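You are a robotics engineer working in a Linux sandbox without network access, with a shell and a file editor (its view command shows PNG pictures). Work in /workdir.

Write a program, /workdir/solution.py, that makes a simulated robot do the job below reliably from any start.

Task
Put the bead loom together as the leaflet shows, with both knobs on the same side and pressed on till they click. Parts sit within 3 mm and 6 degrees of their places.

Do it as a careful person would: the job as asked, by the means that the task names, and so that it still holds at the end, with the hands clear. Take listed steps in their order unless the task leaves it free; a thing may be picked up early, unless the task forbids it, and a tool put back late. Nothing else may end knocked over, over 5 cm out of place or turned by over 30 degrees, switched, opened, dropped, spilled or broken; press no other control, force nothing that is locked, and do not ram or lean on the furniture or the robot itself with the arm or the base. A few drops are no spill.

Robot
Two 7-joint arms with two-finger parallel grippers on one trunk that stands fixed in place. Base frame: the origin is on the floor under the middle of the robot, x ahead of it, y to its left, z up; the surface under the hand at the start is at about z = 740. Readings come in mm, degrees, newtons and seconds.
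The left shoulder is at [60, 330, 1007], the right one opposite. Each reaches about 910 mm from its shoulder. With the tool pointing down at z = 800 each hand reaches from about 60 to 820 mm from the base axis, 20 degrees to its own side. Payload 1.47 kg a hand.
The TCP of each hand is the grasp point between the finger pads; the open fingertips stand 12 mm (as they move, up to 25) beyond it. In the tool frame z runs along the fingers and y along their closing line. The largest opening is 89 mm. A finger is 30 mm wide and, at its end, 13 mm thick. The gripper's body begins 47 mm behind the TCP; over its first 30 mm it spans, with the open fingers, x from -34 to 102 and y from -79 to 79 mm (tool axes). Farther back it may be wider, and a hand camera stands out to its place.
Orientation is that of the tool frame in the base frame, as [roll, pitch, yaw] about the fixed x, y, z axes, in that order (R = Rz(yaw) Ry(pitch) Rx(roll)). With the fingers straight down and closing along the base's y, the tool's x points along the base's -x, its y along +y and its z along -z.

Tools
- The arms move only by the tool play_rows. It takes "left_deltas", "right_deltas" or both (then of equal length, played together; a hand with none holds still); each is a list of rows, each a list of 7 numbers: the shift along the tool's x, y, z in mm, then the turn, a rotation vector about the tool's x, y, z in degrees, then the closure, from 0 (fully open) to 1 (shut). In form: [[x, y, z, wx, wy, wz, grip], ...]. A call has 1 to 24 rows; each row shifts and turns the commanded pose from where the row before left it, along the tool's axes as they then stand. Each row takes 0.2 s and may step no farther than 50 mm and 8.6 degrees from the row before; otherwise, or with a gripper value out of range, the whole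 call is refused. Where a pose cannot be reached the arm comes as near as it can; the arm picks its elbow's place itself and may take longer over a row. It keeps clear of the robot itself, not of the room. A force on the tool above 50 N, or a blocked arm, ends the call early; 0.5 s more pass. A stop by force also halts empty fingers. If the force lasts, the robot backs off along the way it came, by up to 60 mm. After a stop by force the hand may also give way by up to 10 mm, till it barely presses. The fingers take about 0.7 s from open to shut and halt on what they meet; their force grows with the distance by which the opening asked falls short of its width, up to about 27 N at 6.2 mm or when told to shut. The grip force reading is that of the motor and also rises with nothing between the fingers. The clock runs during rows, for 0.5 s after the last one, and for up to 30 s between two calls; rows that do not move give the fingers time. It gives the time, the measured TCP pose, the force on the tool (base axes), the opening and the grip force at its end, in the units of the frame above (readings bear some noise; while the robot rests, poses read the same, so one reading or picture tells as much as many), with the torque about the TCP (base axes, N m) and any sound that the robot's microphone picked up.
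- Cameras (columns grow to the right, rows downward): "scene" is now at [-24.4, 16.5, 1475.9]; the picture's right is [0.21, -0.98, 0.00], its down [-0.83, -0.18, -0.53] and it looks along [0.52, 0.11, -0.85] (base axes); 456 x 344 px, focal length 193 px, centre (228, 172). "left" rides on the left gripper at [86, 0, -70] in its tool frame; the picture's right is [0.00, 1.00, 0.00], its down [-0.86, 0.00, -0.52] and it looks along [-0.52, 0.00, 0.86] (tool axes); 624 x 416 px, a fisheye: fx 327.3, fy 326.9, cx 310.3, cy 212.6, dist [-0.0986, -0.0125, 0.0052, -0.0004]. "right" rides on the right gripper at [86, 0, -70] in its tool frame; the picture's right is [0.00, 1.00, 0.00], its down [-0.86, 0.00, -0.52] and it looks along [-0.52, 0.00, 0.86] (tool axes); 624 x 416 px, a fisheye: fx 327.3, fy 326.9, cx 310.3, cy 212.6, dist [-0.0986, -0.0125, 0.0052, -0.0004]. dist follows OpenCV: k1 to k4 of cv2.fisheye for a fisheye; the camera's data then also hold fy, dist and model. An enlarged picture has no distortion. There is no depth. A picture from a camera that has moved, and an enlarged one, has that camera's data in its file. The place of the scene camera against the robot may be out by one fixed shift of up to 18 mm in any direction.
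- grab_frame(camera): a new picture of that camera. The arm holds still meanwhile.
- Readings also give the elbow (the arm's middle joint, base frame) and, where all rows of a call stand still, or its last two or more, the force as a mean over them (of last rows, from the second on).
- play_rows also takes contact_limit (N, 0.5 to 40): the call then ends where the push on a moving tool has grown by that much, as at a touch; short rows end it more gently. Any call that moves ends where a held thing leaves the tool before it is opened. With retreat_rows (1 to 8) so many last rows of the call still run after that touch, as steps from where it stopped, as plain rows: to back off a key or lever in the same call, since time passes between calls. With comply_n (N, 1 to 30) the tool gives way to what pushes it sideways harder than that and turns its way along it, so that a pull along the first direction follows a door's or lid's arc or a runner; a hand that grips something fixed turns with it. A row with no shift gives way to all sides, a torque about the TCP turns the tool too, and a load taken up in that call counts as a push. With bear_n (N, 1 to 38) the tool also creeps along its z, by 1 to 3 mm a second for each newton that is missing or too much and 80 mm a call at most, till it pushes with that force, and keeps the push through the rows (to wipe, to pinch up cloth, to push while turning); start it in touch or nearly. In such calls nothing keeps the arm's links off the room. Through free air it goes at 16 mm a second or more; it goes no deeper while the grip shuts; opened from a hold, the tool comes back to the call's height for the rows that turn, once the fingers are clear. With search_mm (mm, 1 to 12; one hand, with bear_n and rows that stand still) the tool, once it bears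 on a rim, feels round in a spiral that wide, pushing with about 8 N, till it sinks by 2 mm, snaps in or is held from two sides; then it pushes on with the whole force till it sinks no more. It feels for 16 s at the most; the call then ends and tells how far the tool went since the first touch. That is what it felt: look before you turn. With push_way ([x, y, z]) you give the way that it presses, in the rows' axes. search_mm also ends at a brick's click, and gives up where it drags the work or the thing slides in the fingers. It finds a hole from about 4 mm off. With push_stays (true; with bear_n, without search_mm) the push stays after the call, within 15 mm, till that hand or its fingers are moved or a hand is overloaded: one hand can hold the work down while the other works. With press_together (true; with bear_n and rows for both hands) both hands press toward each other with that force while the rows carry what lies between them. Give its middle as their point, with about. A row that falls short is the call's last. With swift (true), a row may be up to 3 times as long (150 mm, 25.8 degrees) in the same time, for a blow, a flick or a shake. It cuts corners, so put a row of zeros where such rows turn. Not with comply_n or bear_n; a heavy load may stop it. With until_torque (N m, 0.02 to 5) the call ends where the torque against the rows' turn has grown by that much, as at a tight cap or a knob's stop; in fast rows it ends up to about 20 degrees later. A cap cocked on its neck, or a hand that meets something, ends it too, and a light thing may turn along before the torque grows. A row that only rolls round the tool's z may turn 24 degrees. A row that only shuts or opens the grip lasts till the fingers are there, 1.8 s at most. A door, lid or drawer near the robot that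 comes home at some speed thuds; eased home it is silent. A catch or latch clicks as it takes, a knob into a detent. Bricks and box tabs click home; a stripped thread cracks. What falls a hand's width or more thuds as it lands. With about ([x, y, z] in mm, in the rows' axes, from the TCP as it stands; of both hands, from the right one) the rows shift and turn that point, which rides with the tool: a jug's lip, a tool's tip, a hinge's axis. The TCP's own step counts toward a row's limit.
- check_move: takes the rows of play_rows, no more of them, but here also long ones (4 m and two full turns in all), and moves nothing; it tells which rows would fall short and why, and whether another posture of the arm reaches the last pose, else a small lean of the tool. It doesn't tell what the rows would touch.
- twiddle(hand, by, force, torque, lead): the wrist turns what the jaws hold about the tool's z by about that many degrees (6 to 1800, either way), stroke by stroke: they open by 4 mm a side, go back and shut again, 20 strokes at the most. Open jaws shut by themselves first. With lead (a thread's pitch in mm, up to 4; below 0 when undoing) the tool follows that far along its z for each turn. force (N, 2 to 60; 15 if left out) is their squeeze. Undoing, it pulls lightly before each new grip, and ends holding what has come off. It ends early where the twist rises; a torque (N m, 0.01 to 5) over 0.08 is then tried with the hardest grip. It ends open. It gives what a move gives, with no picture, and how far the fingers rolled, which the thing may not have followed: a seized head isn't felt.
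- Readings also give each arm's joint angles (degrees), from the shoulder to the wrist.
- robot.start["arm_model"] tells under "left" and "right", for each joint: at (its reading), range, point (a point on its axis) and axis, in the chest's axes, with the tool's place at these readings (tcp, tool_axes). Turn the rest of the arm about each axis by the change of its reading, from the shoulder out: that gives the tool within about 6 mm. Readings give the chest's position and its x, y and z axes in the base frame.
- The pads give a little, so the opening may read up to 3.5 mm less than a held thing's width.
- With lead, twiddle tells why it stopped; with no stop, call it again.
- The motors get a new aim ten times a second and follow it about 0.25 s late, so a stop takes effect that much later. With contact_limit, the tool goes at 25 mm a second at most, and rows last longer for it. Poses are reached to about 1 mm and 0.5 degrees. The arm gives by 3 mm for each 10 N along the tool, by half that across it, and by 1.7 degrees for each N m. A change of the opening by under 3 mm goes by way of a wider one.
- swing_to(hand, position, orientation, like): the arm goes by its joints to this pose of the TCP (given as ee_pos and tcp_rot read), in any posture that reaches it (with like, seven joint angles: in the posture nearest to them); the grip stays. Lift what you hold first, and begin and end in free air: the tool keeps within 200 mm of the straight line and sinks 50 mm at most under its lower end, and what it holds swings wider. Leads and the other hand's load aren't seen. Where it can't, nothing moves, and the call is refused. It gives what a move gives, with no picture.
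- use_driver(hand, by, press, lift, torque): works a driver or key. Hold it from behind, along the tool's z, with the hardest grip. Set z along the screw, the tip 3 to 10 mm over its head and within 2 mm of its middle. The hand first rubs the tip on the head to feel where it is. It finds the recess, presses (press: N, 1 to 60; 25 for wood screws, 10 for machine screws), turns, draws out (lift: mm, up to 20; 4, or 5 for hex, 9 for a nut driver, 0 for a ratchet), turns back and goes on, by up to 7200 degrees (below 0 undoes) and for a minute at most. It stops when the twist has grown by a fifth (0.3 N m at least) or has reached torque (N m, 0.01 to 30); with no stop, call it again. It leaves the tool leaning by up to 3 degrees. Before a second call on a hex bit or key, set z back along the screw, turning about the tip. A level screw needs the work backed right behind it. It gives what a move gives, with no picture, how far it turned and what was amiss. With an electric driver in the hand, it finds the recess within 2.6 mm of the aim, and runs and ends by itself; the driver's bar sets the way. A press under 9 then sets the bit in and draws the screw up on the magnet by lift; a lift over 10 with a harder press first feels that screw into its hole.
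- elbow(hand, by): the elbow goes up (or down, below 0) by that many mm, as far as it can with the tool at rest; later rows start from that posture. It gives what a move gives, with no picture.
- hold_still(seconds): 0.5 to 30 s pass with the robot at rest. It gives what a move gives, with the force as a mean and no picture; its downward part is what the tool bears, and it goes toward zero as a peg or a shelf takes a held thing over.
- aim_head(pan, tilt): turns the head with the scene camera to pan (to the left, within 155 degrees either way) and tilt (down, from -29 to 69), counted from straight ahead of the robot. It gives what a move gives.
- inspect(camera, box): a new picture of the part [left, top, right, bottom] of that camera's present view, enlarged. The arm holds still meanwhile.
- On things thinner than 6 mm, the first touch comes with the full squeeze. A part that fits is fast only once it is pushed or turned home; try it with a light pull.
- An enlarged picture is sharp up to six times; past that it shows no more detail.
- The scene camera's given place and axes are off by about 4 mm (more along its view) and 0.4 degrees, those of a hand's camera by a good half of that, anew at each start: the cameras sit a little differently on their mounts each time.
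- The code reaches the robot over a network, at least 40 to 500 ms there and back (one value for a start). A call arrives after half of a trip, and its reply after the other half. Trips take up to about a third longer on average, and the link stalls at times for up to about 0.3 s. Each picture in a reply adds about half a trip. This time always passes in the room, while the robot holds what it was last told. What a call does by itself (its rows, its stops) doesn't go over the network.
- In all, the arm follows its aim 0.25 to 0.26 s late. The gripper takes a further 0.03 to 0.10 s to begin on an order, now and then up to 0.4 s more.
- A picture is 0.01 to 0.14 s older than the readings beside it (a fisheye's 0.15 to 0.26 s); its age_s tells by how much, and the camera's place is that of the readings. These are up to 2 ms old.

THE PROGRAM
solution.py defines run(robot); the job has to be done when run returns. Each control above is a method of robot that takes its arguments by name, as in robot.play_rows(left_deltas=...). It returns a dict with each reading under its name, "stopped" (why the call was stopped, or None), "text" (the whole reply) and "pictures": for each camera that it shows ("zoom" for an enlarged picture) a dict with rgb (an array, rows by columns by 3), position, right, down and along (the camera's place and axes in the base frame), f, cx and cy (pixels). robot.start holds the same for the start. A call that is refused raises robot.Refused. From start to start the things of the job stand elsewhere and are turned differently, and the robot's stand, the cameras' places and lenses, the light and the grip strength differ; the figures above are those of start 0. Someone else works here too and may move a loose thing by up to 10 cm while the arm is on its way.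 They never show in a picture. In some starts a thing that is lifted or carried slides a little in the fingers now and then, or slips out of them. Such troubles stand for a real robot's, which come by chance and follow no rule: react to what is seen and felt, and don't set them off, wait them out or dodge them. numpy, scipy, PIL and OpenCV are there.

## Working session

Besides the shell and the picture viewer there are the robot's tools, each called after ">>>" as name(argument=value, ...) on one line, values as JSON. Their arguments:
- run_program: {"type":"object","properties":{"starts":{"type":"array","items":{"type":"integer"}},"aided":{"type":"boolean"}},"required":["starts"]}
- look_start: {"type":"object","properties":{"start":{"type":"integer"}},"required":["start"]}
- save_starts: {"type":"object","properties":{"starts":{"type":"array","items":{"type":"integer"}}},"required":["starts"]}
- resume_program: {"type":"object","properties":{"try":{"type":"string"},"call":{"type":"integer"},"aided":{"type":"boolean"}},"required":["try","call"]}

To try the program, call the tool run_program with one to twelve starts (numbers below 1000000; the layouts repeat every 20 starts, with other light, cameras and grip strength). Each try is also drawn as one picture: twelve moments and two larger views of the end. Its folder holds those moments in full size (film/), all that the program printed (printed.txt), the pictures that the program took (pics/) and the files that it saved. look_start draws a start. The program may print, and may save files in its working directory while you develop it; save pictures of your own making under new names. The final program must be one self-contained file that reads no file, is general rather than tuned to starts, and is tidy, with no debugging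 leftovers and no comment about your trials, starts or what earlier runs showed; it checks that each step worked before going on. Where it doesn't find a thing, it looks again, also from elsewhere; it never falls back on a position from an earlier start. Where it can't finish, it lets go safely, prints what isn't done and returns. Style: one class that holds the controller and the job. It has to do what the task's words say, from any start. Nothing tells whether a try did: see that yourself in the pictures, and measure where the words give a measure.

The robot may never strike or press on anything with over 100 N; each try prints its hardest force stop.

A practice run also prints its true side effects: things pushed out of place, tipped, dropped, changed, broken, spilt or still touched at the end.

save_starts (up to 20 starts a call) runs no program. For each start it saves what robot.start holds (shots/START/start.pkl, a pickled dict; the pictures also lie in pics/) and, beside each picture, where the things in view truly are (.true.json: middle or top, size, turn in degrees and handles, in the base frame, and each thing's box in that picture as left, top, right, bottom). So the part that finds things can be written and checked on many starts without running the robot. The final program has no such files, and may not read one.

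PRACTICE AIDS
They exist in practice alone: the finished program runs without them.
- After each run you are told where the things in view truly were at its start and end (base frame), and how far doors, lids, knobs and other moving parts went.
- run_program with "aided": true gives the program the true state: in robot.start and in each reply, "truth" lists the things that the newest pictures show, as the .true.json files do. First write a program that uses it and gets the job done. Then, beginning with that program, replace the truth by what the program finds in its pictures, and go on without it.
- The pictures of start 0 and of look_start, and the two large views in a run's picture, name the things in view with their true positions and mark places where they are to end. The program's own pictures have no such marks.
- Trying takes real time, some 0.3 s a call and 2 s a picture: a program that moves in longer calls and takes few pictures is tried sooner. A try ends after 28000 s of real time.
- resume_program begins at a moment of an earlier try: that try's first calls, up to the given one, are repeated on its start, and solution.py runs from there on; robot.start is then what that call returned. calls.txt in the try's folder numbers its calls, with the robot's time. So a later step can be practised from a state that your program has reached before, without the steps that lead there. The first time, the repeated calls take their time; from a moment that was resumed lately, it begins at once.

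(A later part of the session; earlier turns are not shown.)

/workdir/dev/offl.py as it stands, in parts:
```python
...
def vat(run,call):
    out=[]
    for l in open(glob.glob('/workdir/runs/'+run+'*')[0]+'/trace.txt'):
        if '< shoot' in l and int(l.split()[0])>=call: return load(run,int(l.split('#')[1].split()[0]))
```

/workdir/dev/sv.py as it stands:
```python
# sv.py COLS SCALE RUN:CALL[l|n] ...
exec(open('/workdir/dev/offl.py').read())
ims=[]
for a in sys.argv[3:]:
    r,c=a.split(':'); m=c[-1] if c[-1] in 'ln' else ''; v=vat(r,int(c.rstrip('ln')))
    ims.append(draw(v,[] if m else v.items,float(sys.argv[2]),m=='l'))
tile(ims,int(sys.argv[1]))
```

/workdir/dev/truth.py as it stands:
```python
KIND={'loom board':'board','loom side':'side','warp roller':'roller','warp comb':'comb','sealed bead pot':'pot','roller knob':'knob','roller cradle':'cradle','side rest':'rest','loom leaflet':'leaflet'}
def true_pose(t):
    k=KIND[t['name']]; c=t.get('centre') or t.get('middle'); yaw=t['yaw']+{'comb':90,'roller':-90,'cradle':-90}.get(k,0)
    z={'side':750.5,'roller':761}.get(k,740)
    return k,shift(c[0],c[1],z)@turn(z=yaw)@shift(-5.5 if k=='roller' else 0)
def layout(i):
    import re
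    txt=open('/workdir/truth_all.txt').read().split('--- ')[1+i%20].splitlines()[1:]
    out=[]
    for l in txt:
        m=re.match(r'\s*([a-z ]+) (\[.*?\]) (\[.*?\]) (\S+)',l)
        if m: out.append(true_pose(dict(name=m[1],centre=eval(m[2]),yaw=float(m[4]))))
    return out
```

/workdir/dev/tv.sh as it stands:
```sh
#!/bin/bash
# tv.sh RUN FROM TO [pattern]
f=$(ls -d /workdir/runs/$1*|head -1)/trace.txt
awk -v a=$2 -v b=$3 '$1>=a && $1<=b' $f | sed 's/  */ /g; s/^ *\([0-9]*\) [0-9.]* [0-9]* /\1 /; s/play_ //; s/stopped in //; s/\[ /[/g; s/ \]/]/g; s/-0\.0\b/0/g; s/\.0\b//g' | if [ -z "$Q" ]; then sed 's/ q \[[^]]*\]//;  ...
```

```bash
cd /workdir; Q=1 W=200 dev/tv.sh 020_start16 462 560 '^[0-9]* \. \|< check_hold\|< measure\|insert\|!' | sed 's/ q \[[^]]*\]//; s/(left hand).*as//; s/(right hand).*as//' | head -120; python - <<'E'
exec(open('/workdir/dev/offl.py').read())
for run,c in (('020_start0',285),('020_start0',301),('020_start16',476)):
    v=vat(run,c)
    for t in v.truth:
        if 'side' in t['name'] or 'board' in t['name'] or 'roller' in t['name']: print({k:t[k] for k in t if k in('name','centre','yaw','tilt','size')})
    print()
E
```

```text
462 < measure True comb<418.2 371.1 739.6|0 0.1 -134.9>err[0.2 0.1 -0.9] yaw 135/-134.9 tilt 0
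463 . swing left 0 [418.8 371.7 776.5] [-179.9 14.9 45.] F [0.1 0.3 0.3] w 24.8 T [2, -2, 1] 
464 . left 1 [418.6 371.7 776.4] [-179.9 14.9 45.] F [-0.5 -0.2 0.6] w 12 T [-3, -6, 2] kr49.8 kr48.8 [314, -28]
465 . left 2 [418.6 371.3 788.5] [-179.9 14.9 44.9] F [-0.2 -0.4 -0.4] w 12 T [-1, 0, -3] 
466 < check_hold view#90 <8.9 -0.4 35.9|-180 -15 180>err[-0.2 0.2 -1.] yaw 135/-135.1 tilt 0
468 . left 24 [342.5 52.8 880.3] [-179.8 14.9 8.9] F [0.2 0.3 -0.2] w 12 T [0, 1, 2] 
469 . left 14 [300.9 -116.5 868.7] [179.7 14.8 -10.1] F [0.3 0. -0.3] w 12 T [-2, 0, -1] 
470 < check_hold view#91 <9.4 0.1 36.3|180 -14.9 -180>err[0.6 -0.7 1.7] yaw 80/169.9 tilt 2
470 < measure True board<313.9 -27.2 739.7|0 0 -100>err[-0.1 0.8 -0.3] yaw -100/-100 tilt 0
471 . left 2 [300.7 -116.1 861.2] [179.7 14.8 -10.1] F [0.5 0.5 -0.9] w 12 T [3, 1, -1] 
472 . swing left 0 [298.3 -116.3 857.4] [-179.8 14.9 -9.9] F [0.7 -0.3 -0.4] w 12 T [3, -4, -2] 
472 > insert left slot:comb<90.3 0 58|0 0 90>
473 . left 17 cont3 [299. -116.2 844.1] [-179.8 14.9 -9.9] F [0. -0.3 1.6] w 12 STOP row 12  T [2, 2, 1] 
474 . left 24 bear3 [299. -115.9 844.] [-179.9 15. -10.] F [-1.1 -0.2 1.8] w 12 T [-3, 5, 0] 
475 . left 8 cont3 [299.4 -116.1 843.9] [-179.8 15. -9.9] F [0.1 -0.6 0.9] w 12 STOP row 2  w T [-2, 4, 1] 
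476 . left 24 bear3 [299.5 -115.7 843.8] [-179.8 15. -9.9] F [-0.2 -0.2 3.4] w 12 T [-2, 7, 2] 
476 < insert False 
477 . left 6 [298.7 -115.6 863.9] [-179.8 14.9 -9.9] F [0.4 -0.3 0.1] w 12 T [-1, 3, 1] 
478 < check_hold view#92 <9.4 0.1 36.4|180 -14.9 -180>err[0.4 0.4 1.8] yaw 80/170 tilt 2
478 < measure True board<314 -26 739.7|-0.1 0 -100>err[-0. 1. -0.3] yaw -100/-100 tilt 0
479 . left 1 [298.5 -114.3 859.5] [179.9 14.9 -10.] F [1. 0.7 -1.3] w 12 T [-1, 4, -1] kr49.8 kr49.8 [314, -27]
480 . swing left 0 [299. -115. 856.9] [-180. 15. -10.] F [-0.6 -0.5 -0.4] w 12 T [-3, -4, -2] 
480 > insert left slot:comb<90.3 0 58|0 0 90>
481 . left 16 cont3 [299.1 -115.4 843.9] [-180. 15. -10.] F [-0.1 0.2 0.5] w 12 STOP row 11  T [0, 0, -1] 
482 . left 24 bear3 [298.8 -115.3 843.9] [-180. 15.1 -10.] F [-0.7 0.8 1.1] w 12 T [5, 1, 0] 
483 . left 8 cont3 [299.2 -115.4 843.9] [-180. 15. -10.] F [0. -0.1 0.2] w 12 STOP row 3  w T [0, 1, -3] 
484 . left 24 bear3 [299.2 -114.9 843.8] [-179.9 15.1 -10.] F [0.5 1.5 0.9] w 12 T [3, 4, -4] 
484 < insert False 
485 . left 6 [299.6 -115.3 864.6] [-180. 15. -10.] F [0.5 0. 0.3] w 12 T [1, 1, -1] 
486 < check_hold view#93 <8.7 0 38.1|-180 -12.7 180>err[0.8 -0.2 0.1] yaw 80/170 tilt 2
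486 < measure True board<314.1 -25.8 739.7|-0.1 0 -100>err[0.1 0.1 -0.3] yaw -100/-100 tilt 0
487 . left 1 [299.3 -115.3 862.2] [179.9 12.6 -10.] F [0.8 -0.2 -0.7] w 12 T [0, -1, -2] kr49.8 kr49.8 [314, -26]
488 . swing left 0 [299.5 -115.3 859.1] [179.8 12.7 -10.] F [-0.5 -1.2 -0.5] w 12 T [-1, -4, -1] 
488 > insert left slot:comb<90.3 0 58|0 0 90>
489 . left 17 cont3 [299.2 -115.4 845.] [179.9 12.6 -10.] F [0.4 0.6 0.8] w 12 STOP row 13  T [1, -6, 5] 
490 . left 24 bear3 [299. -115. 844.9] [179.8 12.4 -10.1] F [-0.8 -1.1 2.4] w 12 T [-1, -10, -3] 
491 . left 7 cont3 [299.3 -114.9 844.9] [179.9 12.6 -10.] F [0.6 0.1 0.5] w 12 STOP row 3  w T [-2, -8, -3] 
492 . left 24 bear3 [299.5 -115.6 844.8] [179.9 12.5 -10.] F [0.4 0.5 2.3] w 12 T [-1, -12, 0] 
492 < insert False 
493 . left 6 [299.1 -114.7 867.] [-180. 12.7 -10.] F [0. 0.4 0.5] w 12 T [3, 2, -2] 
494 < check_hold view#94 <8.6 0 37.9|-180 -12.7 180>err[0.2 0.3 0.6] yaw 80/170 tilt 0
494 < measure True board<313.9 -26.2 739.7|-0.1 0 -99.9>err[-0.1 -0.2 -0.3] yaw -100/-99.9 tilt 0
495 . left 1 [297.2 -114.9 862.2] [-180. 12.7 -10.] F [-0.1 0.2 -0.5] w 12 T [-1, -1, -2] kr49.8 kr49.6 [314, -26]
496 . swing left 0 [297.4 -115.2 859.] [180. 12.8 -10.] F [-1.3 -0.2 0.5] w 12 T [2, -2, -3] 
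496 > insert left slot:comb<90.3 0 58|0 0 90>
497 . left 17 cont3 [297. -115.1 845.6] [180. 12.7 -10.] F [0.2 -0.2 0.9] w 12 STOP row 11  T [-2, 2, 4] 
498 . left 24 bear3 [297.2 -115.1 845.5] [-180. 12.8 -10.] F [-0.6 0.4 2.] w 12 T [3, 12, -4] 
499 . left 8 cont3 [297. -114.8 845.6] [180. 12.7 -10.] F [-0.2 -1. 1.8] w 12 STOP row 3  w T [0, 2, 0] 
500 . left 24 bear3 [296.5 -114.7 845.3] [180. 12.8 -10.] F [-0.8 0.7 1.] w 12 T [3, 2, 0] 
500 < insert False 
501 . left 6 [297.2 -114.1 866.4] [179.9 12.7 -10.] F [0.3 -0.6 -0.6] w 12 T [-2, -1, -2] 
502 < check_hold view#95 <8.7 0.2 38.1|180 -12.7 -180>err[0.3 -0.4 -0.1] yaw 80/170 tilt 0
502 < measure True board<309.9 -26 739.7|-0.1 0 -100.1>err[-4.1 0.9 -0.3] yaw -100/-100.1 tilt 0
503 . left 1 [294. -113.5 863.] [179.9 12.7 -10.] F [1.3 0.7 -1.2] w 12 T [3, 1, -1] kr48.7 kr49.6 [314, -27]
504 . swing left 0 [294.1 -113.8 858.9] [180. 12.8 -10.] F [-0.2 0.7 -0.2] w 12 T [4, 2, 2] 
504 > insert left slot:comb<90.3 0 58|0 0 90>
505 . left 17 cont3 [294.2 -113.7 845.2] [180. 12.8 -10.] F [0.2 0.6 0.1] w 12 STOP row 12  T [4, 1, 1] 
506 . left 24 bear3 [294.5 -113.7 845.1] [179.9 12.9 -10.] F [0.1 0.4 2.8] w 12 T [2, 8, -5] 
507 . left 7 cont3 [294.6 -113.5 845.2] [180. 12.8 -10.] F [-0.4 -0.1 1.9] w 12 STOP row 3  w T [2, 1, -3] 
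508 . left 24 bear3 [293.9 -113.8 845.1] [179.9 12.9 -10.] F [-1. 0.9 3.2] w 12 T [0, 8, 0] 
508 < insert False 
509 . left 6 [293.2 -114.9 866.2] [179.9 12.7 -10.] F [0.6 0. 0.6] w 12 T [1, -2, 1] 
510 < check_hold view#96 <8.6 -0.1 37.9|-180 -12.7 180>err[0.2 0.1 -0.1] yaw 80/170 tilt 0
510 < measure True board<312.4 -25.7 739.7|-0.1 0 -99.8>err[-1.6 0.3 -0.3] yaw -100/-99.8 tilt 0
511 . left 2 [296. -115.6 862.3] [-180. 12.7 -10.] F [0.2 0.1 -0.1] w 12 T [-1, 0, 0] 
512 . swing left 0 [297.3 -116.1 858.8] [-180. 12.7 -10.] F [0.4 -0.1 -0.1] w 12 T [1, 2, -6] 
512 > insert left slot:comb<90.3 0 58|0 0 90>
513 . left 17 cont3 [297.3 -116.4 856.7] [-180. 12.8 -10.1] F [0. 0.6 0.7] w 12 STOP row 4  w T [3, 1, 0] 
514 . left 24 bear3 [296.7 -116.6 845.2] [179.8 12.8 -10.] F [-0.5 -1.8 2.9] w 12 T [-1, 8, 0] 
515 . left 8 cont3 [296.6 -116.3 845.2] [-180. 12.8 -10.] F [0.8 -0.6 1.7] w 12 STOP row 2  w T [1, 3, 4] 
516 . left 24 bear3 [296.2 -116.2 845.2] [-180. 12.8 -10.] F [-0.3 0.1 0.3] w 12 T [0, 5, -4] 
516 < insert False 
517 . left 6 [296.8 -116.8 865.8] [180. 12.7 -10.] F [1. -0.5 1.] w 12 T [3, 3, -2] 
517 ! place the comb does not go in
517 ! advance the comb does not go in
519 . left 24 [296.8 -114.5 869.2] [180. 12.4 -147.8] F [-0.2 0. 0.6] w 12 T [-3, -1, -1] 
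520 . left 10 [296.9 -113.8 869.9] [179.9 12.5 170.5] F [0.6 -0.1 -0.6] w 12 T [-2, 0, -2] 
521 < check_hold view#97 <8.8 0 38.1|-180 -12.7 180>err[-0.4 0.3 0.3] yaw -99/-9.5 tilt 0
521 < measure True board<313.5 -27.3 739.7|-0.1 0 -100>err[0.5 0.7 -0.3] yaw -100/-100 tilt 0
522 . left 2 [298.1 -115.4 862.1] [179.8 12.4 170.] F [-0.3 -0.1 -0.5] w 12 T [2, -1, -2] 
523 . swing left 0 [297.9 -116.7 858.7] [179.8 12.4 170.] F [0.4 0.2 -1.4] w 12 T [2, -1, 3] 
523 > insert left slot:comb<90.3 0 58|0 0 90>
524 . left 16 cont3 [298.2 -116.6 846.5] [179.8 12.4 170.] F [-0.2 -0.3 0.] w 12 STOP row 10  T [2, -2, -1] 
525 . left 24 bear3 [298.5 -116.5 837.2] [179.9 12.7 170.] F [-0.4 0.1 2.6] w 12 T [-4, -4, -2] 
526 . left 2 cont3 [298.7 -116.1 837.2] [179.9 12.6 170.1] F [-0.6 1.6 0.4] w 12 STOP row 2  w T [0, -4, -2] 
526 < insert True 
527 . left 1 [298.6 -117.1 837.2] [179.9 12.6 170.1] F [1.3 -0.4 0.4] w 24.8 T [-1, -1, -1] kr49.8 kr49.8 [313, -27]
528 . left 5 [288.7 -114.9 881.1] [179.9 12.7 170.1] F [-0.5 -0.4 -0.5] w 24.8 T [-1, 0, -2] 
529 < measure True board<313.4 -26.7 739.7|-0.1 0 -100>err[0.5 0.3 -0.3] yaw -100/-100 tilt 0
529 < measure True comb<298.4 -116.1 797.7|0.1 0 -9.9>err[0.4 -0.2 -0.8] yaw -100/-9.9 tilt 0
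531 . left 24 [365.4 274.5 974.4] [180. 3.8 -61.5] F [0.6 -0.1 0.3] w 24.8 T [3, 3, -2] 
532 . left 14 [401.4 460.2 1018.7] [179.8 0. -0.4] F [0.3 -0.1 0.4] w 24.8 T [3, -3, -3] 
533 . right 1 [400.8 -460.3 1017.9] [-179.7 0.4 -0.3] F [-0.3 -0.5 0.2] w 24.8 T [-2, -3, 5] kr49.8 kr49.8 [313, -27]
535 . right 24 [373. -28.7 896.1] [180. 0.1 -8.9] F [0.3 0.1 -0.6] w 24.8 T [0, 2, 1] 
536 . right 17 [356.7 233.6 820.3] [180. 0.1 -14.] F [0.6 -0.3 -0.1] w 24.8 T [-1, -3, -1] 
537 < measure True comb<356.2 232.8 739.7|0 0 166.1>err[0.2 -0.2 -0.8] yaw 76/166.1 tilt 0
538 . right 1 [356.9 232.7 813.3] [-179.9 0.1 -14.] F [-0.3 0.2 -0.9] w 24.8 T [-1, -1, 4] kr49.8 kr49.8 [313, -27]
539 . right 13 cont5 [356.2 233. 775.3] [180. 0.1 -14.] F [0.1 -0.3 -0.2] w 24.8 T [3, -1, -1] 
540 < measure True comb<355.6 232.7 739.7|0 0 166.1>err[-0.4 -0.3 -0.8] yaw 76/166.1 tilt 0
541 . swing right 0 [355.2 232.1 775.4] [180. 0.1 -14.] F [0.9 1.1 -0.1] w 24.8 T [2, -3, -3] 
542 . right 1 [355.4 232.8 776.] [180. 0.1 -14.] F [-0.2 0.6 -0.3] w 12.2 T [0, -2, 4] kr49.8 kr49.8 [313, -27]
543 . right 2 [354.7 233.2 787.9] [180. 0.1 -14.] F [0.1 -0.5 0.4] w 12.2 T [0, 0, 1] 
544 < check_hold view#101 <0.6 0.2 36.6|-180 -0.1 -179.9>err[0.1 -0.1 -1.2] yaw 76/165.9 tilt 0
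546 . right 15 [329.7 62. 869.1] [179.8 -0.1 -9.7] F [0.2 -1. 0.4] w 12.2 T [1, 0, 2] 
547 < check_hold view#102 <0.5 0 36.5|-180 -0.1 -180>err[-0.8 -0.1 -0.9] yaw 80/170.3 tilt 0
547 < measure True board<313.8 -27.9 739.7|-0.1 0 -100.7>err[0.8 -0.9 -0.3] yaw -100/-100.7 tilt 0
548 . right 2 [331. 60.4 861.7] [-179.8 0. -10.6] F [-0.1 0. 0.3] w 12.2 T [-4, 2, -2] 
549 . swing right 0 [330. 60.7 855.9] [-179.8 0. -10.6] F [0.4 -0.2 0.5] w 12.2 T [2, 1, 2] 
549 > insert right slot:comb<-90.3 0 58|0 0 90>
550 . right 16 cont3 [330.4 60.5 844.] [-179.8 0. -10.5] F [0.1 0.8 -0.4] w 12.2 STOP row 10  T [3, 3, 6] 
551 . right 24 bear3 [330.2 59.4 841.9] [-180. 0.1 -10.8] F [-1.5 -1.3 4.6] w 12.2 T [-7, -7, -4] 
552 . right 7 cont3 [330. 59.4 841.8] [180. -0.1 -10.8] F [0. 0.6 0.2] w 12.2 STOP row 3  T [1, -1, 2] 
553 . right 24 bear3 [330.1 59.8 841.9] [179.9 0.1 -10.9] F [-0.5 -0.1 3.3] w 12.2 T [-3, -8, -4] 
553 < insert False 
554 . right 6 [329.5 60.5 863.5] [-180. 0.1 -10.9] F [1.1 0.7 -0.1] w 12.2 T [-3, 2, 2] 
555 < check_hold view#103 <0.4 0 36.5|-180 -0.1 -180>err[-0.2 0.4 -0.5] yaw 79/169.1 tilt 0
555 < measure True board<312.1 -30.8 739.7|-0.1 0 -100.5>err[-0.9 -1.8 -0.3] yaw -100/-100.5 tilt 0
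556 . right 1 [327.6 58.5 860.2] [-179.7 0.2 -10.3] F [1. 0. -0.1] w 12.2 T [-1, -2, -1] kr49.8 kr48.8 [313, -29]
557 . swing right 0 [328.1 58.1 856.3] [-179.7 0.2 -10.3] F [0. 0.3 0.3] w 12.2 T [-2, -2, 2] 
557 > insert right slot:comb<-90.3 0 58|0 0 90>
{'name': 'loom board', 'centre': [375.0, 10.0, 747.0], 'size': [280.0, 108.0, 14.0], 'yaw': -113.0, 'tilt': 0}
{'name': 'loom side', 'centre': [341.0, 25.0, 781.0], 'size': [272.0, 12.0, 74.0], 'yaw': -113.0, 'tilt': 0}
{'name': 'warp roller', 'centre': [325.0, -97.0, 791.0], 'size': [22.0, 22.0, 105.0], 'yaw': -113.0, 'tilt': 90}
{'name': 'loom side', 'centre': [410.0, -4.0, 781.0], 'size': [272.0, 12.0, 74.0], 'yaw': -113.0, 'tilt': 0}
{'name': 'warp roller', 'centre': [417.0, 122.0, 791.0], 'size': [22.0, 22.0, 105.0], 'yaw': -113.0, 'tilt': 90}
{'name': 'roller knob', 'centre': [279.0, -78.0, 791.0], 'size': [32.0, 32.0, 18.0], 'yaw': -113.0, 'tilt': 90}
{'name': 'roller knob', 'centre': [372.0, 141.0, 791.0], 'size': [32.0, 32.0, 18.0], 'yaw': 67.0, 'tilt': 90}
{'name': 'roller cradle', 'centre': [483.0, -231.0, 751.0], 'size': [100.0, 94.0, 23.0], 'yaw': -92.0, 'tilt': 0}
{'name': 'side rest', 'centre': [595.0, 74.0, 752.0], 'size': [108.0, 100.0, 24.0], 'yaw': -93.0, 'tilt': 0}

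{'name': 'loom board', 'centre': [375.0, 9.0, 747.0], 'size': [280.0, 108.0, 14.0], 'yaw': -113.0, 'tilt': 0}
{'name': 'loom side', 'centre': [340.0, 23.0, 781.0], 'size': [272.0, 12.0, 74.0], 'yaw': -113.0, 'tilt': 0}
{'name': 'warp roller', 'centre': [324.0, -98.0, 791.0], 'size': [22.0, 22.0, 105.0], 'yaw': -113.0, 'tilt': 90}
{'name': 'loom side', 'centre': [410.0, -6.0, 781.0], 'size': [272.0, 12.0, 74.0], 'yaw': -113.0, 'tilt': 0}
{'name': 'warp roller', 'centre': [416.0, 121.0, 791.0], 'size': [22.0, 22.0, 105.0], 'yaw': -113.0, 'tilt': 90}
{'name': 'roller knob', 'centre': [278.0, -79.0, 791.0], 'size': [32.0, 32.0, 18.0], 'yaw': -113.0, 'tilt': 90}
{'name': 'roller knob', 'centre': [370.0, 140.0, 791.0], 'size': [32.0, 32.0, 18.0], 'yaw': 68.0, 'tilt': 90}
{'name': 'roller cradle', 'centre': [483.0, -231.0, 751.0], 'size': [100.0, 94.0, 23.0], 'yaw': -92.0, 'tilt': 0}
{'name': 'side rest', 'centre': [595.0, 74.0, 752.0], 'size': [108.0, 100.0, 24.0], 'yaw': -93.0, 'tilt': 0}

{'name': 'loom board', 'centre': [314.0, -27.0, 747.0], 'size': [280.0, 108.0, 14.0], 'yaw': -100.0, 'tilt': 0}
{'name': 'loom side', 'centre': [351.0, -33.0, 781.0], 'size': [272.0, 12.0, 74.0], 'yaw': -100.0, 'tilt': 0}
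{'name': 'warp roller', 'centre': [299.0, -145.0, 791.0], 'size': [22.0, 22.0, 105.0], 'yaw': 80.0, 'tilt': 90}
{'name': 'loom side', 'centre': [277.0, -20.0, 781.0], 'size': [272.0, 12.0, 74.0], 'yaw': -100.0, 'tilt': 0}
{'name': 'warp roller', 'centre': [341.0, 90.0, 791.0], 'size': [22.0, 22.0, 105.0], 'yaw': 80.0, 'tilt': 90}
{'name': 'roller knob', 'centre': [390.0, 81.0, 791.0], 'size': [32.0, 32.0, 18.0], 'yaw': 80.0, 'tilt': 90}
{'name': 'roller knob', 'centre': [348.0, -154.0, 791.0], 'size': [32.0, 32.0, 18.0], 'yaw': 80.0, 'tilt': 90}
{'name': 'roller cradle', 'centre': [466.0, -246.0, 751.0], 'size': [100.0, 94.0, 23.0], 'yaw': -85.0, 'tilt': 0}
{'name': 'side rest', 'centre': [497.0, 53.0, 752.0], 'size': [108.0, 100.0, 24.0], 'yaw': -78.0, 'tilt': 0}
```

```bash
cd /workdir; grep -c . runs/020*/trace.txt; grep -h "> wiggle" runs/020*/trace.txt runs/015*/trace.txt| awk '{print $7}' | cut -c1-10 | sort | uniq -c; W=170 dev/tv.sh 020_start7 128 200 'fit\|< meas\|!\|> adv\|< check_h\|> grasp\|< grasp' | head -70
```

```text
runs/020_start0/trace.txt:1572
runs/020_start16/trace.txt:1945
runs/020_start4/trace.txt:7417
runs/020_start7/trace.txt:1211
     23 slot:comb<
      3 slot:side<
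128 fit fit(0.82,101)<234.2 -24.5 776.4|0.4 0 -87.7>
128 fit fit(0.89,103)<234.2 -24.3 778|0.4 -0.7 -87.7>
128 < check_hold view#25 <-66.5 0.1 59|-180 -15.2 180>err[0. -0.5 0.6] yaw -88/-87.7 tilt 0
128 fit fit(0.94,118)<271.2 -19.8 740.1|-0.1 0 -87.6>
128 < measure True board<271.2 -19.8 740.1|-0.1 0 -87.6>err[0.2 0.2 0.1] yaw -88/-87.6 tilt 0
136 fit fit(0.96,206)<270.7 -19.4 740.1|-0.1 0 -87.5>
136 < measure True board<270.7 -19.4 740.1|-0.1 0 -87.5>err[0.7 0.6 0.1] yaw -88/-87.5 tilt 0
136 fit fit(0.97,264)<233.1 -21.3 754|0.1 0 -87.5>
136 < measure True side<233.1 -21.3 754|0.1 0 -87.5>err[0. 0.7 0.3] yaw -88/-87.5 tilt 0
136 > advance slot:roller<119.5 0 50.8|0 0 90>
136 > grasp right roller<391.3 -320.7 751.1|180 0 -178.4> <386.3 -320.9 773.4|-180 0 1.6> 22
141 fit fit(0.52,110)<387.7 -317.7 751.1|-180 0 -177.5>
141 fit fit(0.40,135)<387.5 -317.8 751.1|0 0 1.4>
141 fit fit(0.42,143)<393.5 -319 751.1|180 0 178.8>
141 fit fit(0.29,142)<390 -318.7 751.1|0 0 0.2>
141 fit fit(0.55,112)<385.7 -318.6 751.1|-180 0 -178.4>
141 fit fit(0.58,153)<382.8 -318.4 751.1|0 0 0.7>
141 fit fit(0.43,109)<389.9 -317.6 751.1|-180 0 -177.8>
141 fit fit(0.31,146)<389.9 -317.9 751.1|0 0 1.1>
141 fit fit(0.35,110)<389.7 -322.6 751.1|180 0 -174.5>
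141 fit fit(0.24,132)<389.1 -322.6 751.1|0 0 2.6>
141 < measure True roller<387.7 -317.7 751.1|-180 0 -177.5>err[-6.3 1. -9.9] yaw -88/-177.5 tilt 90
144 fit fit(0.50,107)<384.3 -319.2 751.1|-180 0 -178>
144 fit fit(0.53,132)<383 -319.2 751.1|0 0 3.7>
144 fit fit(0.41,120)<393.3 -318.9 751.1|-180 0 -177.2>
144 fit fit(0.35,131)<386.5 -319 751.1|0 0 2.3>
144 fit fit(0.55,106)<384.3 -317.4 751.1|-180 0 -177.5>
144 fit fit(0.63,134)<382.7 -317.3 751.1|0 0 2.2>
144 fit fit(0.27,79)<386.9 -310.1 751.1|-180 0 -177.3>
144 fit fit(0.17,112)<385.3 -310.2 751.1|0 0 2.7>
144 fit fit(0.28,101)<385.3 -323.2 751.1|-180 0 -173.3>
144 fit fit(0.30,130)<385.6 -322.9 751.1|0 0 4.3>
144 < measure True roller<382.7 -317.3 751.1|0 0 2.2>err[0.7 1.9 -9.9] yaw -88/2.2 tilt 90
144 ! grasp the roller lies otherwise than it seemed
144 ! advance the roller lies otherwise than it seemed
145 > advance slot:roller<119.5 0 50.8|0 0 90>
145 > grasp right roller<382.7 -317.3 751.1|0 0 2.2> <387.8 -317.1 773.4|180 0 2.2> 22
149 fit fit(0.58,150)<382.9 -319.1 751.1|0 0 3.2>
149 fit fit(0.52,111)<387.3 -318.2 751.1|-180 0 -177.8>
149 fit fit(0.39,136)<387.3 -318.1 751.1|0 0 1.8>
149 fit fit(0.56,110)<387.4 -318.1 751.1|-180 0 -177.5>
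149 fit fit(0.40,126)<371.5 -318.8 751.1|0 0 2.7>
149 fit fit(0.58,115)<382.8 -318.8 751.2|-180 -0.1 -177.8>
149 fit fit(0.44,151)<382.1 -310.7 751.1|0 0 2.1>
149 fit fit(0.29,116)<384.1 -310.1 751.1|-180 0 -178.4>
149 fit fit(0.50,152)<382.7 -323.3 751.1|0 0 2.6>
149 fit fit(0.48,116)<383.4 -322.1 751.1|180 -0.1 178.3>
149 < measure True roller<382.9 -319.1 751.1|0 0 3.2>err[0.9 0.3 -9.9] yaw -88/3.2 tilt 90
152 fit fit(0.59,133)<383.5 -319.8 751.1|0 0 4.5>
152 fit fit(0.54,108)<383.5 -319.4 751.1|-180 0 -179>
152 fit fit(0.53,134)<383.8 -319.9 751.2|0 0 3>
152 fit fit(0.62,108)<383.6 -319.7 751.1|-180 0 -178.2>
152 fit fit(0.59,128)<382 -320.2 751.1|0 0 2.7>
152 fit fit(0.51,109)<381.1 -318.6 751.1|-180 0 -178.1>
152 fit fit(0.35,121)<382.6 -312.5 751.1|0 0 2.6>
152 fit fit(0.29,100)<384.4 -313.2 751.1|-180 0 -171.4>
152 fit fit(0.58,133)<383.2 -323.3 751.1|0 0 1.7>
152 fit fit(0.38,102)<385 -323.6 751.1|-180 0 -175.1>
152 < measure True roller<383.5 -319.8 751.1|0 0 4.5>err[1.4 -0.3 -9.9] yaw -88/4.5 tilt 90
154 < grasp <4.6 0 22.6|180 0.1 0> 
156 fit fit(0.56,166)<384.4 -319.9 787.2|0 0 4.4>
156 fit fit(0.65,149)<385.1 -319.7 787.5|-0.1 9.8 4.2>
156 fit fit(0.60,148)<390.9 -319.3 793.3|-0.5 11.6 4.4>
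156 < check_hold view#31 <-4.6 0.1 22.5|180 0.1 0>err[2.3 -0.4 -9.8] yaw -86/4.4 tilt 90
156 > advance slot:roller<119.5 0 50.8|0 0 90>
159 fit fit(0.49,168)<274.7 -140.2 827.2|-30.1 0.2 2.6>
159 fit fit(0.60,169)<272.2 -139.2 829.1|-30.1 0.5 2.5>
159 fit fit(0.71,143)<267.4 -146.2 818.9|-40.7 39.3 -27>
159 < check_hold view#32 <-12.1 0.7 32.6|179.7 -47.5 1.3>err[-7.4 -13.3 -20.9] yaw -87/-27 tilt 90
159 fit fit(0.88,174)<270.4 -19.2 740.1|-0.1 0 -87.3>
```

```bash
cd /workdir; W=200 dev/tv.sh 020_start4 0 30 '< find\|< meas\|< calib' | head -30;  W=200 dev/tv.sh 020_start7 0 30 '< find\|< meas\|< calib' | head -30; W=170 dev/tv.sh 020_start4 130 180 '< meas\|!\|> adv' | head -20; python dev/sv.py 3 1.2 020_start7:141n 020_start7:144n 020_start7:149l 020_start4:165n
```

```text
27 < find fit(0.47,383)<739.6 -42.8 740|0 0 -80.3> leaflet
27 < find fit(0.92,1155)<300 -200.9 740|0 0 -81.8> boarderr[-1. 0.1 -0.] yaw -82/-81.8 tilt 0
27 < find fit(0.95,254)<326.4 33.4 740|0 0 -111.7> poterr[-0.6 -0.6 0.1] yaw 92/-111.7 tilt 0
27 < find fit(0.91,947)<502.6 -49.4 750.5|0 0 -87.1> sideerr[-0.4 -1.4 -0.2] yaw -87/-87.1 tilt 0
27 < find fit(0.90,944)<442.4 -52.3 750.5|0 0 92.8> sideerr[-0.6 -1.3 -0.2] yaw -87/92.8 tilt 0
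27 < find fit(0.95,56)<365.8 -503.7 740|0 0 -39.9> knoberr[0.8 -1.7 -0.] yaw 76/-39.9 tilt 0
27 < find fit(0.95,56)<249.1 -476.5 740|0 0 -57.5> knoberr[0.1 -2.5 -0.] yaw 79/-57.5 tilt 0
27 < find fit(0.83,374)<251.1 135.4 740|0 0 -107.9> comberr[0.1 0.4 -0.5] yaw -18/-107.9 tilt 0
27 < find fit(0.64,239)<298.6 259.9 740|0 0 -12.8> comberr[-0.4 -1.1 -0.5] yaw 74/-12.8 tilt 0
27 < find fit(0.82,382)<534.2 -319.3 751|0 0 151.4> rollererr[1. -2.4 -10.] yaw -118/151.4 tilt 90
27 < find fit(0.77,284)<503.2 -371.6 761|0 0 -28.7> rollererr[8.5 -7.5 -0.] yaw -118/-28.7 tilt 90
28 < find fit(0.39,376)<715.3 23.9 740|0 0 -101.3> leaflet
28 < find fit(0.20,81)<801.5 456.6 740|0 0 -68> cup
28 < find fit(0.89,1313)<271.7 -21.6 740|0 0 -87.3> boarderr[0.7 -1.6 0.] yaw -88/-87.3 tilt 0
28 < find fit(0.87,296)<434.9 175.9 740|0 0 -162.9> poterr[-0.1 -2.1 0.] yaw -96/-162.9 tilt 0
28 < find fit(0.89,891)<436.7 -102.5 750.5|0 0 -92.1> sideerr[0.8 -0.5 -0.2] yaw -92/-92.1 tilt 0
28 < find fit(0.85,889)<497 -105.4 750.5|0 0 -92.2> sideerr[1. -1.4 -0.2] yaw -92/-92.2 tilt 0
28 < find fit(0.96,168)<379.4 -152.8 740|0 0 -136.8> knoberr[0.4 -0.8 0.] yaw 75/-136.8 tilt 0
28 < find fit(0.94,135)<367.8 -230.5 740|0 0 -35> knoberr[0.8 -0.5 0.] yaw 28/-35 tilt 0
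28 < find fit(0.72,400)<347.5 225.5 740|0 0 -117.4> comberr[0.5 -1.5 -0.5] yaw -29/-117.4 tilt 0
28 < find fit(0.70,343)<340 359.6 740|0 0 -135.6> comberr[2. -0.4 -0.5] yaw 134/-135.6 tilt 0
28 < find fit(0.89,385)<391.5 -320.6 751|180 0 -178.8> rollererr[-2.5 -1.7 -10.] yaw -88/-178.8 tilt 90
28 < find fit(0.91,334)<395.1 -379.3 761|180 0 -179.6> rollererr[0.1 -0.3 -0.] yaw -88/-179.6 tilt 90
133 < measure True board<299.9 -203.5 740.2|-0.2 -0.1 -81.3>err[-0. -0.5 0.2] yaw -81/-81.3 tilt 0
133 < measure True side<262.7 -209 754.3|0.1 0 98.7>err[-0.3 0. 0.5] yaw -81/98.7 tilt 0
133 > advance slot:roller<119.5 0 50.8|0 0 90>
140 < measure False roller<534.3 -318.3 751.1|0 0 152.5>err[1. -1.5 -9.9] yaw -118/152.5 tilt 90
140 ! grasp the roller is not where it was
140 ! advance the roller is not where it was
140 > advance slot:roller<119.5 0 50.8|0 0 90>
```

View /workdir/pics/z.png

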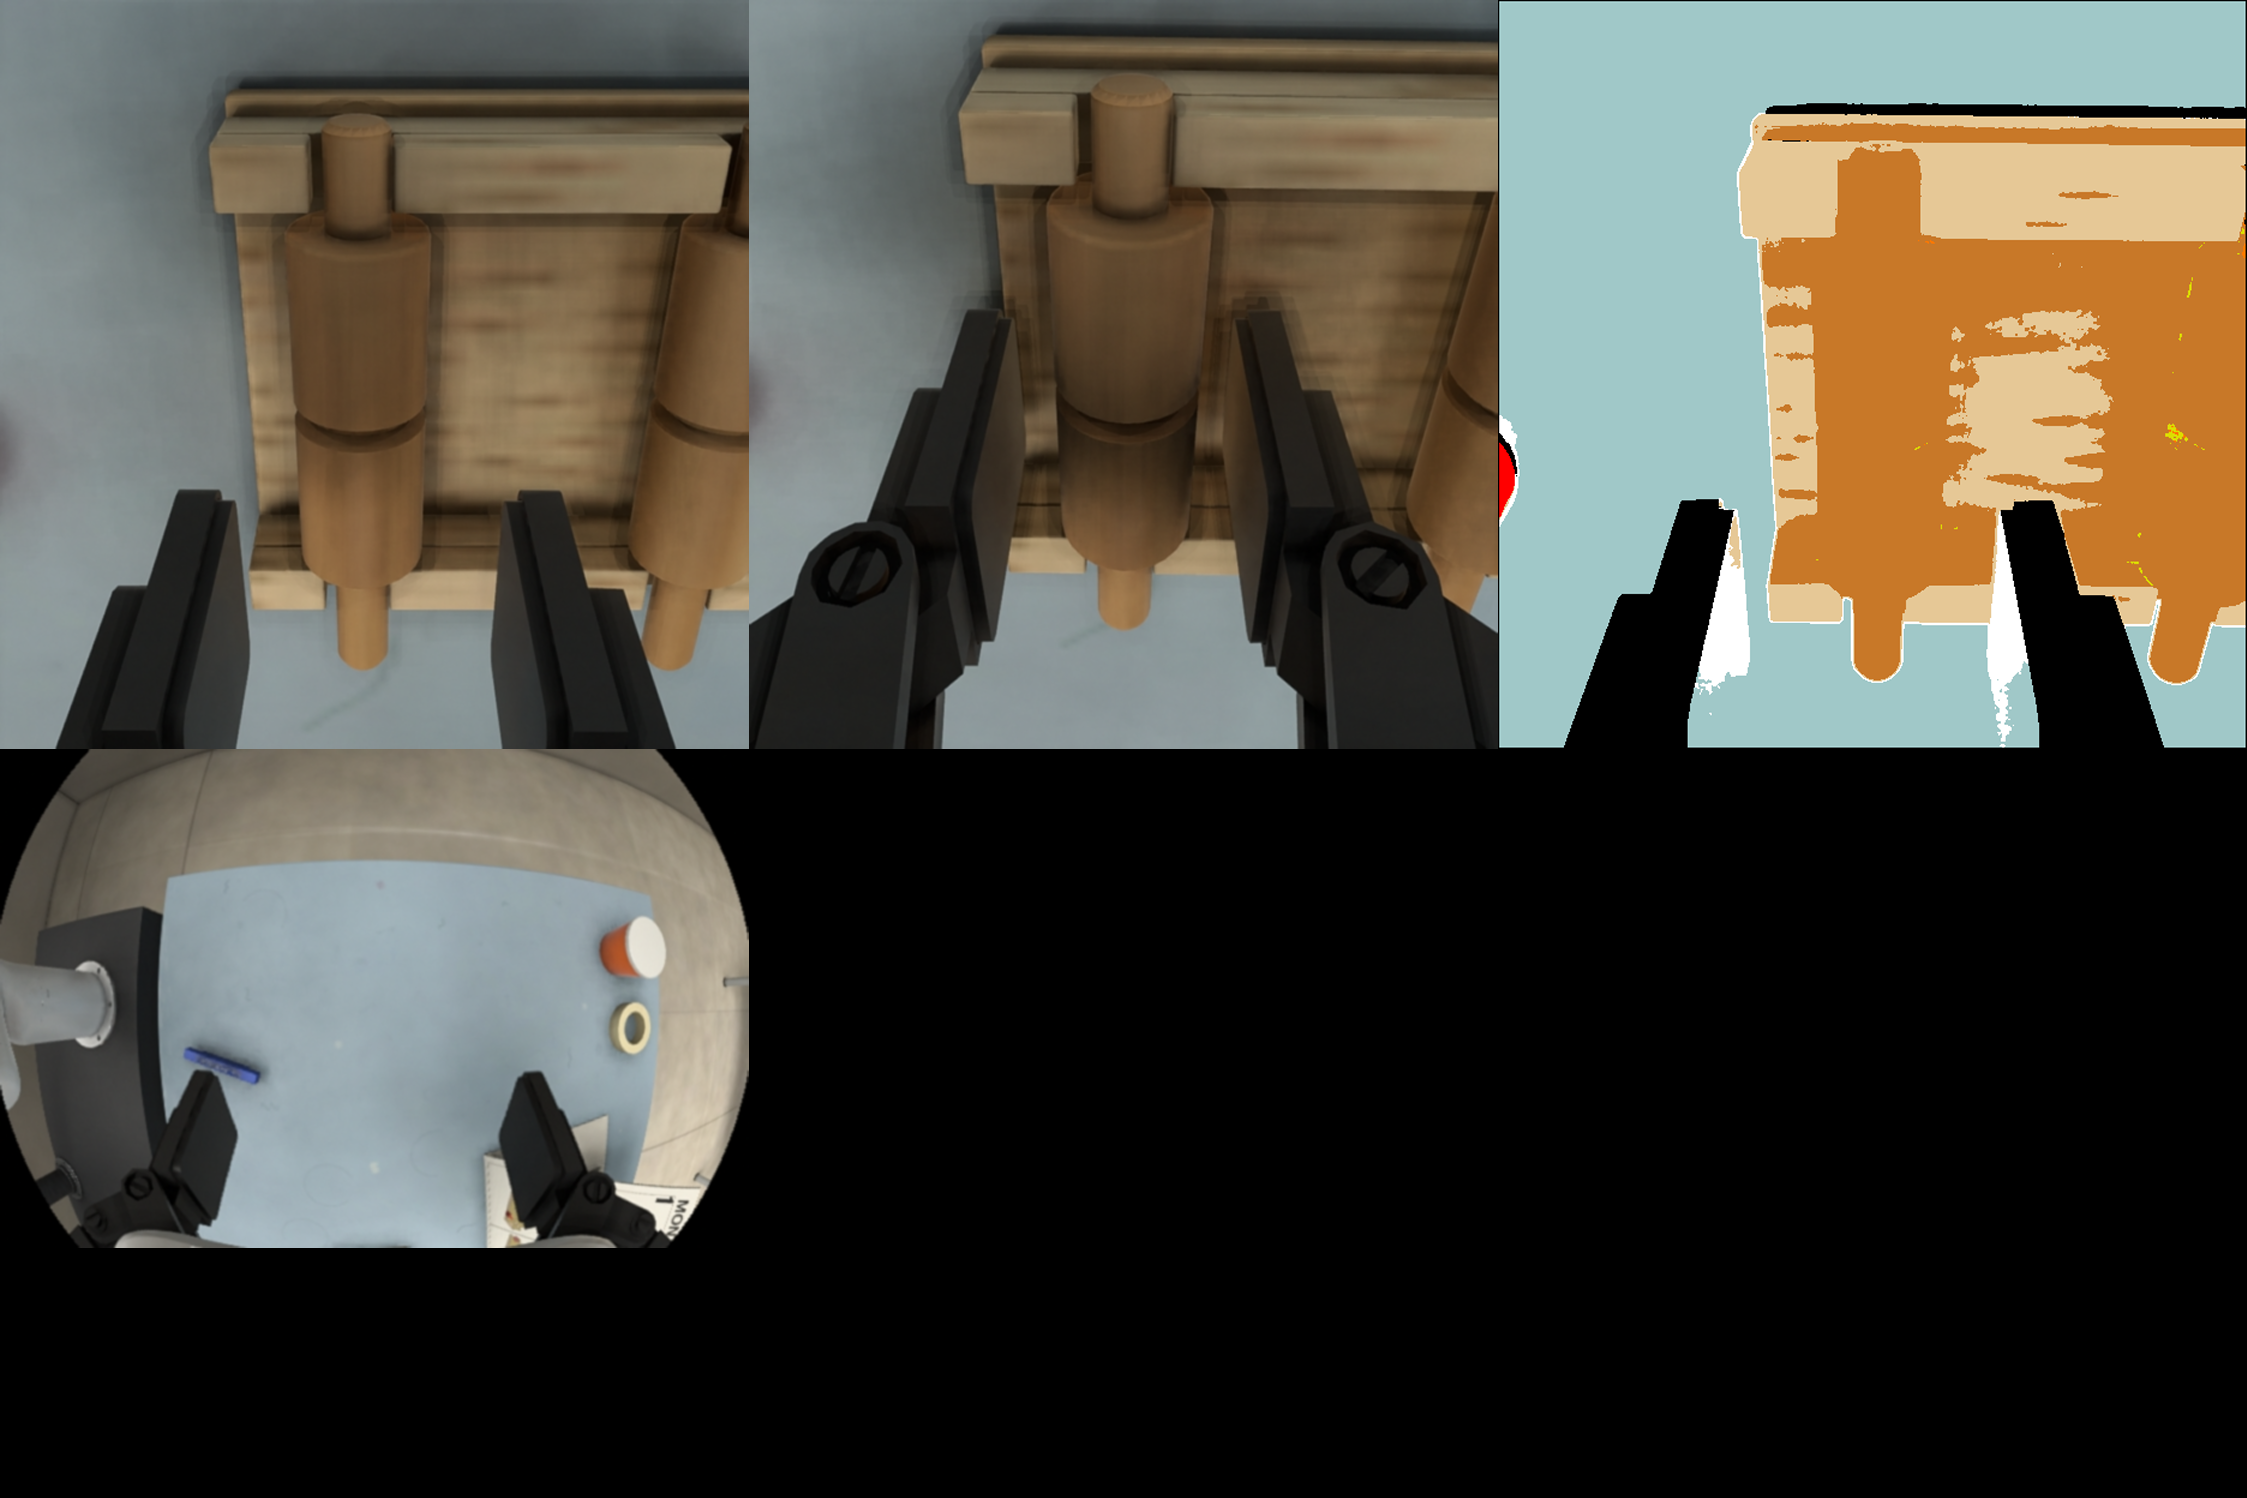

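```bash
cd /workdir; for r in 020_start0 020_start16 020_start7; do n=$(grep -m1 '> check_loom' runs/$r/trace.txt | awk '{print $1}'); echo $r $n; W=150 dev/tv.sh $r $((n-1)) $((n+30)) '< meas\|is_home\|> meas\|fit\|shoot' | awk '/< measure/ {print last, $0} /fit/ {last=$3} /shoot/ {print}' | sed 's/<[^>]*|[^>]*>//g' | head -16; done; grep -n "moved\|truly\|side eff" -i runs/013_start19/printed.txt | head
```

```text
020_start0 398
398 < shoot view#75 
fit(0.90,227)err[-0.7 -0.3 0.1] yaw -113/-113.1 tilt 0
fit(0.85,131)err[-0.5 -0.7 -0.4] yaw 67/157.1 tilt 0
403 < shoot view#76 
407 < shoot view#77 
411 < shoot view#78 
fit(0.75,557)err[-0.7 -0.1 0.] yaw -113/-112.7 tilt 0
fit(0.83,262)err[0.1 -0.9 -2.5] yaw -36/-83 tilt 0
fit(0.93,656)err[-0.3 -0.1 -0.6] yaw -113/-112.8 tilt 0
fit(0.92,673)err[-0.7 -0.2 -0.4] yaw -113/-112.9 tilt 0
fit(0.80,174)err[-1.2 -0.4 -1.1] yaw -113/156.9 tilt 90
fit(0.77,237)err[-0.6 0.3 -1.2] yaw -113/156.8 tilt 90
fit(0.68,96)err[-0.2 -0.5 -0.1] yaw -113/67.2 tilt 90
fit(0.80,128)err[0. 0.5 -1.1] yaw 67/-112.9 tilt 90
fit(0.86,461)err[-0.9 -0.1 -0.4] yaw -113/156.9 tilt 0
fit(0.89,459)err[-0.3 -0. -1.] yaw 67/157 tilt 0
020_start16 563
563 < shoot view#104 
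fit(0.90,170)err[-0.4 0.7 -0.3] yaw -101/-100.6 tilt 0
fit(0.86,130)err[-0. -0.4 -0.7] yaw 79/169.4 tilt 0
567 < shoot view#105 
571 < shoot view#106 
574 < shoot view#107 
fit(0.66,509)err[-0.1 0.7 -0.3] yaw -101/-100.6 tilt 0
fit(0.87,258)err[0.5 1.6 -1.9] yaw 115/-55.2 tilt 0
fit(0.88,755)err[0.4 0.4 -0.6] yaw -101/-100.7 tilt 0
fit(0.90,701)err[0.1 0.6 -0.5] yaw -101/79.4 tilt 0
fit(0.78,221)err[-0.2 -0.1 -0.6] yaw 79/-10.9 tilt 90
fit(0.82,168)err[1. 0.4 -0.6] yaw 79/-10.5 tilt 90
fit(0.79,128)err[-0.2 -0.7 -1.4] yaw 79/75.9 tilt 90
fit(0.77,111)err[-0.1 0. -0.6] yaw 79/78.9 tilt 90
fit(0.91,459)err[-0.4 -0.3 -1.] yaw -101/-10.6 tilt 0
fit(0.83,438)err[0.2 0.1 -1.] yaw 79/169.5 tilt 0
020_start7 232
232 < shoot view#45 
fit(0.95,291)err[0.8 -0.1 0.1] yaw -88/-87.5 tilt 0
fit(0.97,133)err[3. 0.4 -0.1] yaw 92/2 tilt 90
236 < shoot view#46 
240 < shoot view#47 
243 < shoot view#48 
fit(0.89,628)err[0.6 0.8 0.1] yaw -88/-87.5 tilt 0
fit(0.83,253)err[1.9 -0.2 -2.2] yaw 69/2.7 tilt 0
fit(0.94,1073)err[0.7 0.5 0.1] yaw -88/-87.5 tilt 0
fit(0.94,856)err[-0.2 -0.1 -0.1] yaw -88/-87.6 tilt 0
fit(0.77,438)err[0.5 0.3 -0.5] yaw 92/2.5 tilt 90
fit(0.88,343)err[0. 0.5 -0.3] yaw 92/2.6 tilt 90
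248 < shoot view#49 
252 < shoot view#50 
255 < shoot view#51 
260 < shoot view#52 
1:  MOVED in descent sealed bead pot [426. 223. 757.] [448.0, 156.0, 757.0] stopped in row 20 (left hand): the force on the tool changed by as much as was asked; the commanded pose now lies on the row's line, as far along as the tool got [426.5 222.9 792.6]
4:  MOVED in descent roller knob [ 454. -150.  749.] [454.0, -150.0, 749.0] stopped in row 22 (right hand): the force on the tool changed by as much as was asked; the commanded pose now lies on the row's line, as far along as the tool got [ 447.3 -150.5  773.2]
6:  MOVED before loom side [461.  38. 778.] [463.0, 43.0, 778.0] 4.0
```

```bash
cd /workdir; Q=1 W=200 dev/tv.sh 020_start0 328 400 '^[0-9]* \. \|REFUS\|park' | sed 's/ F \[[^]]*\]//; s/ T \[.*//' | head -40; grep -h -B1 -A1 'swing' runs/020_start{0,16,7}/trace.txt | grep '40[0-9]\.[0-9 ] *-\?4[56][0-9]\.' | sed 's/  */ /g; s/ F \[[^]]*\]//; s/ T \[.*//' | cut -c1-170 | head -30
```

```text
328 . left 2 [538.5 276.5 788.3] [180. -0.1 -65.2] w 12.2 q [-64, 92, 95, 119, -89, 95, -11]
329 > park right
331 > park left
333 . left 21 [400.3 459.9 1020.6] [179.9 0.3 0.] w 12.2 q [-99, 80, 128, 123, -58, 114, 34]
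334 REFUSED swing_to it found no way there; nothing moved
336 > park right
338 > park left
339 REFUSED swing_to it found no way there; nothing moved
341 > park right
343 > park left
344 REFUSED swing_to it found no way there; nothing moved
346 > park right
348 > park left
349 REFUSED swing_to it found no way there; nothing moved
351 > park right
353 > park left
354 REFUSED swing_to it found no way there; nothing moved
356 > park right
358 > park left
359 REFUSED swing_to it found no way there; nothing moved
361 > park right
363 > park left
364 REFUSED swing_to it found no way there; nothing moved
366 > park right
368 . left 24 [520.5 57. 852.7] [-179.7 -0.2 -23.] w 12.2 q [-32, 73, 92, 105, -73, 87, 50]
369 . left 11 [562.7 -83.6 794.4] [-179.8 -0.3 -30.8] w 12.2 q [-2, 79, 81, 74, -78, 85, 40]
371 . left 12 cont3 [563.5 -83. 776.6] [-179.8 -0.2 -30.7] w 12.2 q [-2, 81, 81, 74, -80, 84, 40] STOP row 12 (left hand): the force on the tool changed by as much as
372 . left 1 [563.4 -83. 776.5] [-179.8 -0.3 -30.7] w 24.6 q [-2, 81, 81, 74, -80, 84, 40]
373 . left 5 [563.2 -84.2 820.8] [-179.8 -0.3 -30.8] w 24.6 q [-1, 77, 83, 72, -76, 87, 39]
373 > park left
375 . left 24 [441.5 319.5 969.7] [-179.8 0. -8.] w 24.6 q [-82, 75, 119, 128, -60, 103, 45]
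376 . left 11 [399.3 459.6 1019.8] [-179.9 0.1 -0.3] w 24.6 q [-100, 80, 128, 124, -58, 114, 34]
377 . swing left 0 [400.5 459.6 1020.3] [-179.8 0.2 0.2] w 24.6 q [-21, -22, 0, 130, 0, 72, -20]
378 . right 1 [331.6 72. 993.7] [162.9 37.5 124.8] w 25.2 q [47, 7, 28, 111, -44, 79, -40]
380 . right 24 [488. -33.6 876.4] [175.1 12.3 21.1] w 25.2 q [28, 25, 9, 97, -6, 71, 17]
381 . right 14 [564.9 -84.3 821.2] [-179.8 -0.1 -30.8] w 25.2 q [27, 27, -2, 106, 1, 47, 56]
383 . right 1 [563.2 -82.7 814.7] [-179.8 -0.1 -30.8] w 25.2 q [28, 28, -2, 106, 1, 46, 56]
384 . right 13 cont5 [563.5 -82.4 777.1] [-179.9 -0.1 -30.8] w 25.2 q [28, 32, -1, 107, 1, 41, 56]
386 . swing right 0 [562.7 -82.7 775.8] [-179.8 -0.1 -30.8] w 25.2 q [28, 32, -1, 107, 1, 41, 56]
387 . right 1 [562.9 -82.7 775.9] [-179.8 -0.1 -30.8] w 12 q [28, 32, -1, 107, 1, 41, 56]
333 726.1 185 . play_ left 21 [ 400.3 459.9 1020.6] [179.9 0.3 0. ] w 12.2 q [-99, 80, 128, 123, -58, 114, 34]
377 815.0 239 . swing left 0 [ 400.5 459.6 1020.3] [-179.8 0.2 0.2] w 24.6 q [-21, -22, 0, 130, 0, 72, -20]
323 789.5 230 . play_ left 1 [ 400.7 459.2 1021.7] [180. 0.5 -0.4] w 88.7 q [-113, 61, 124, 125, -47, 98, 23]
```

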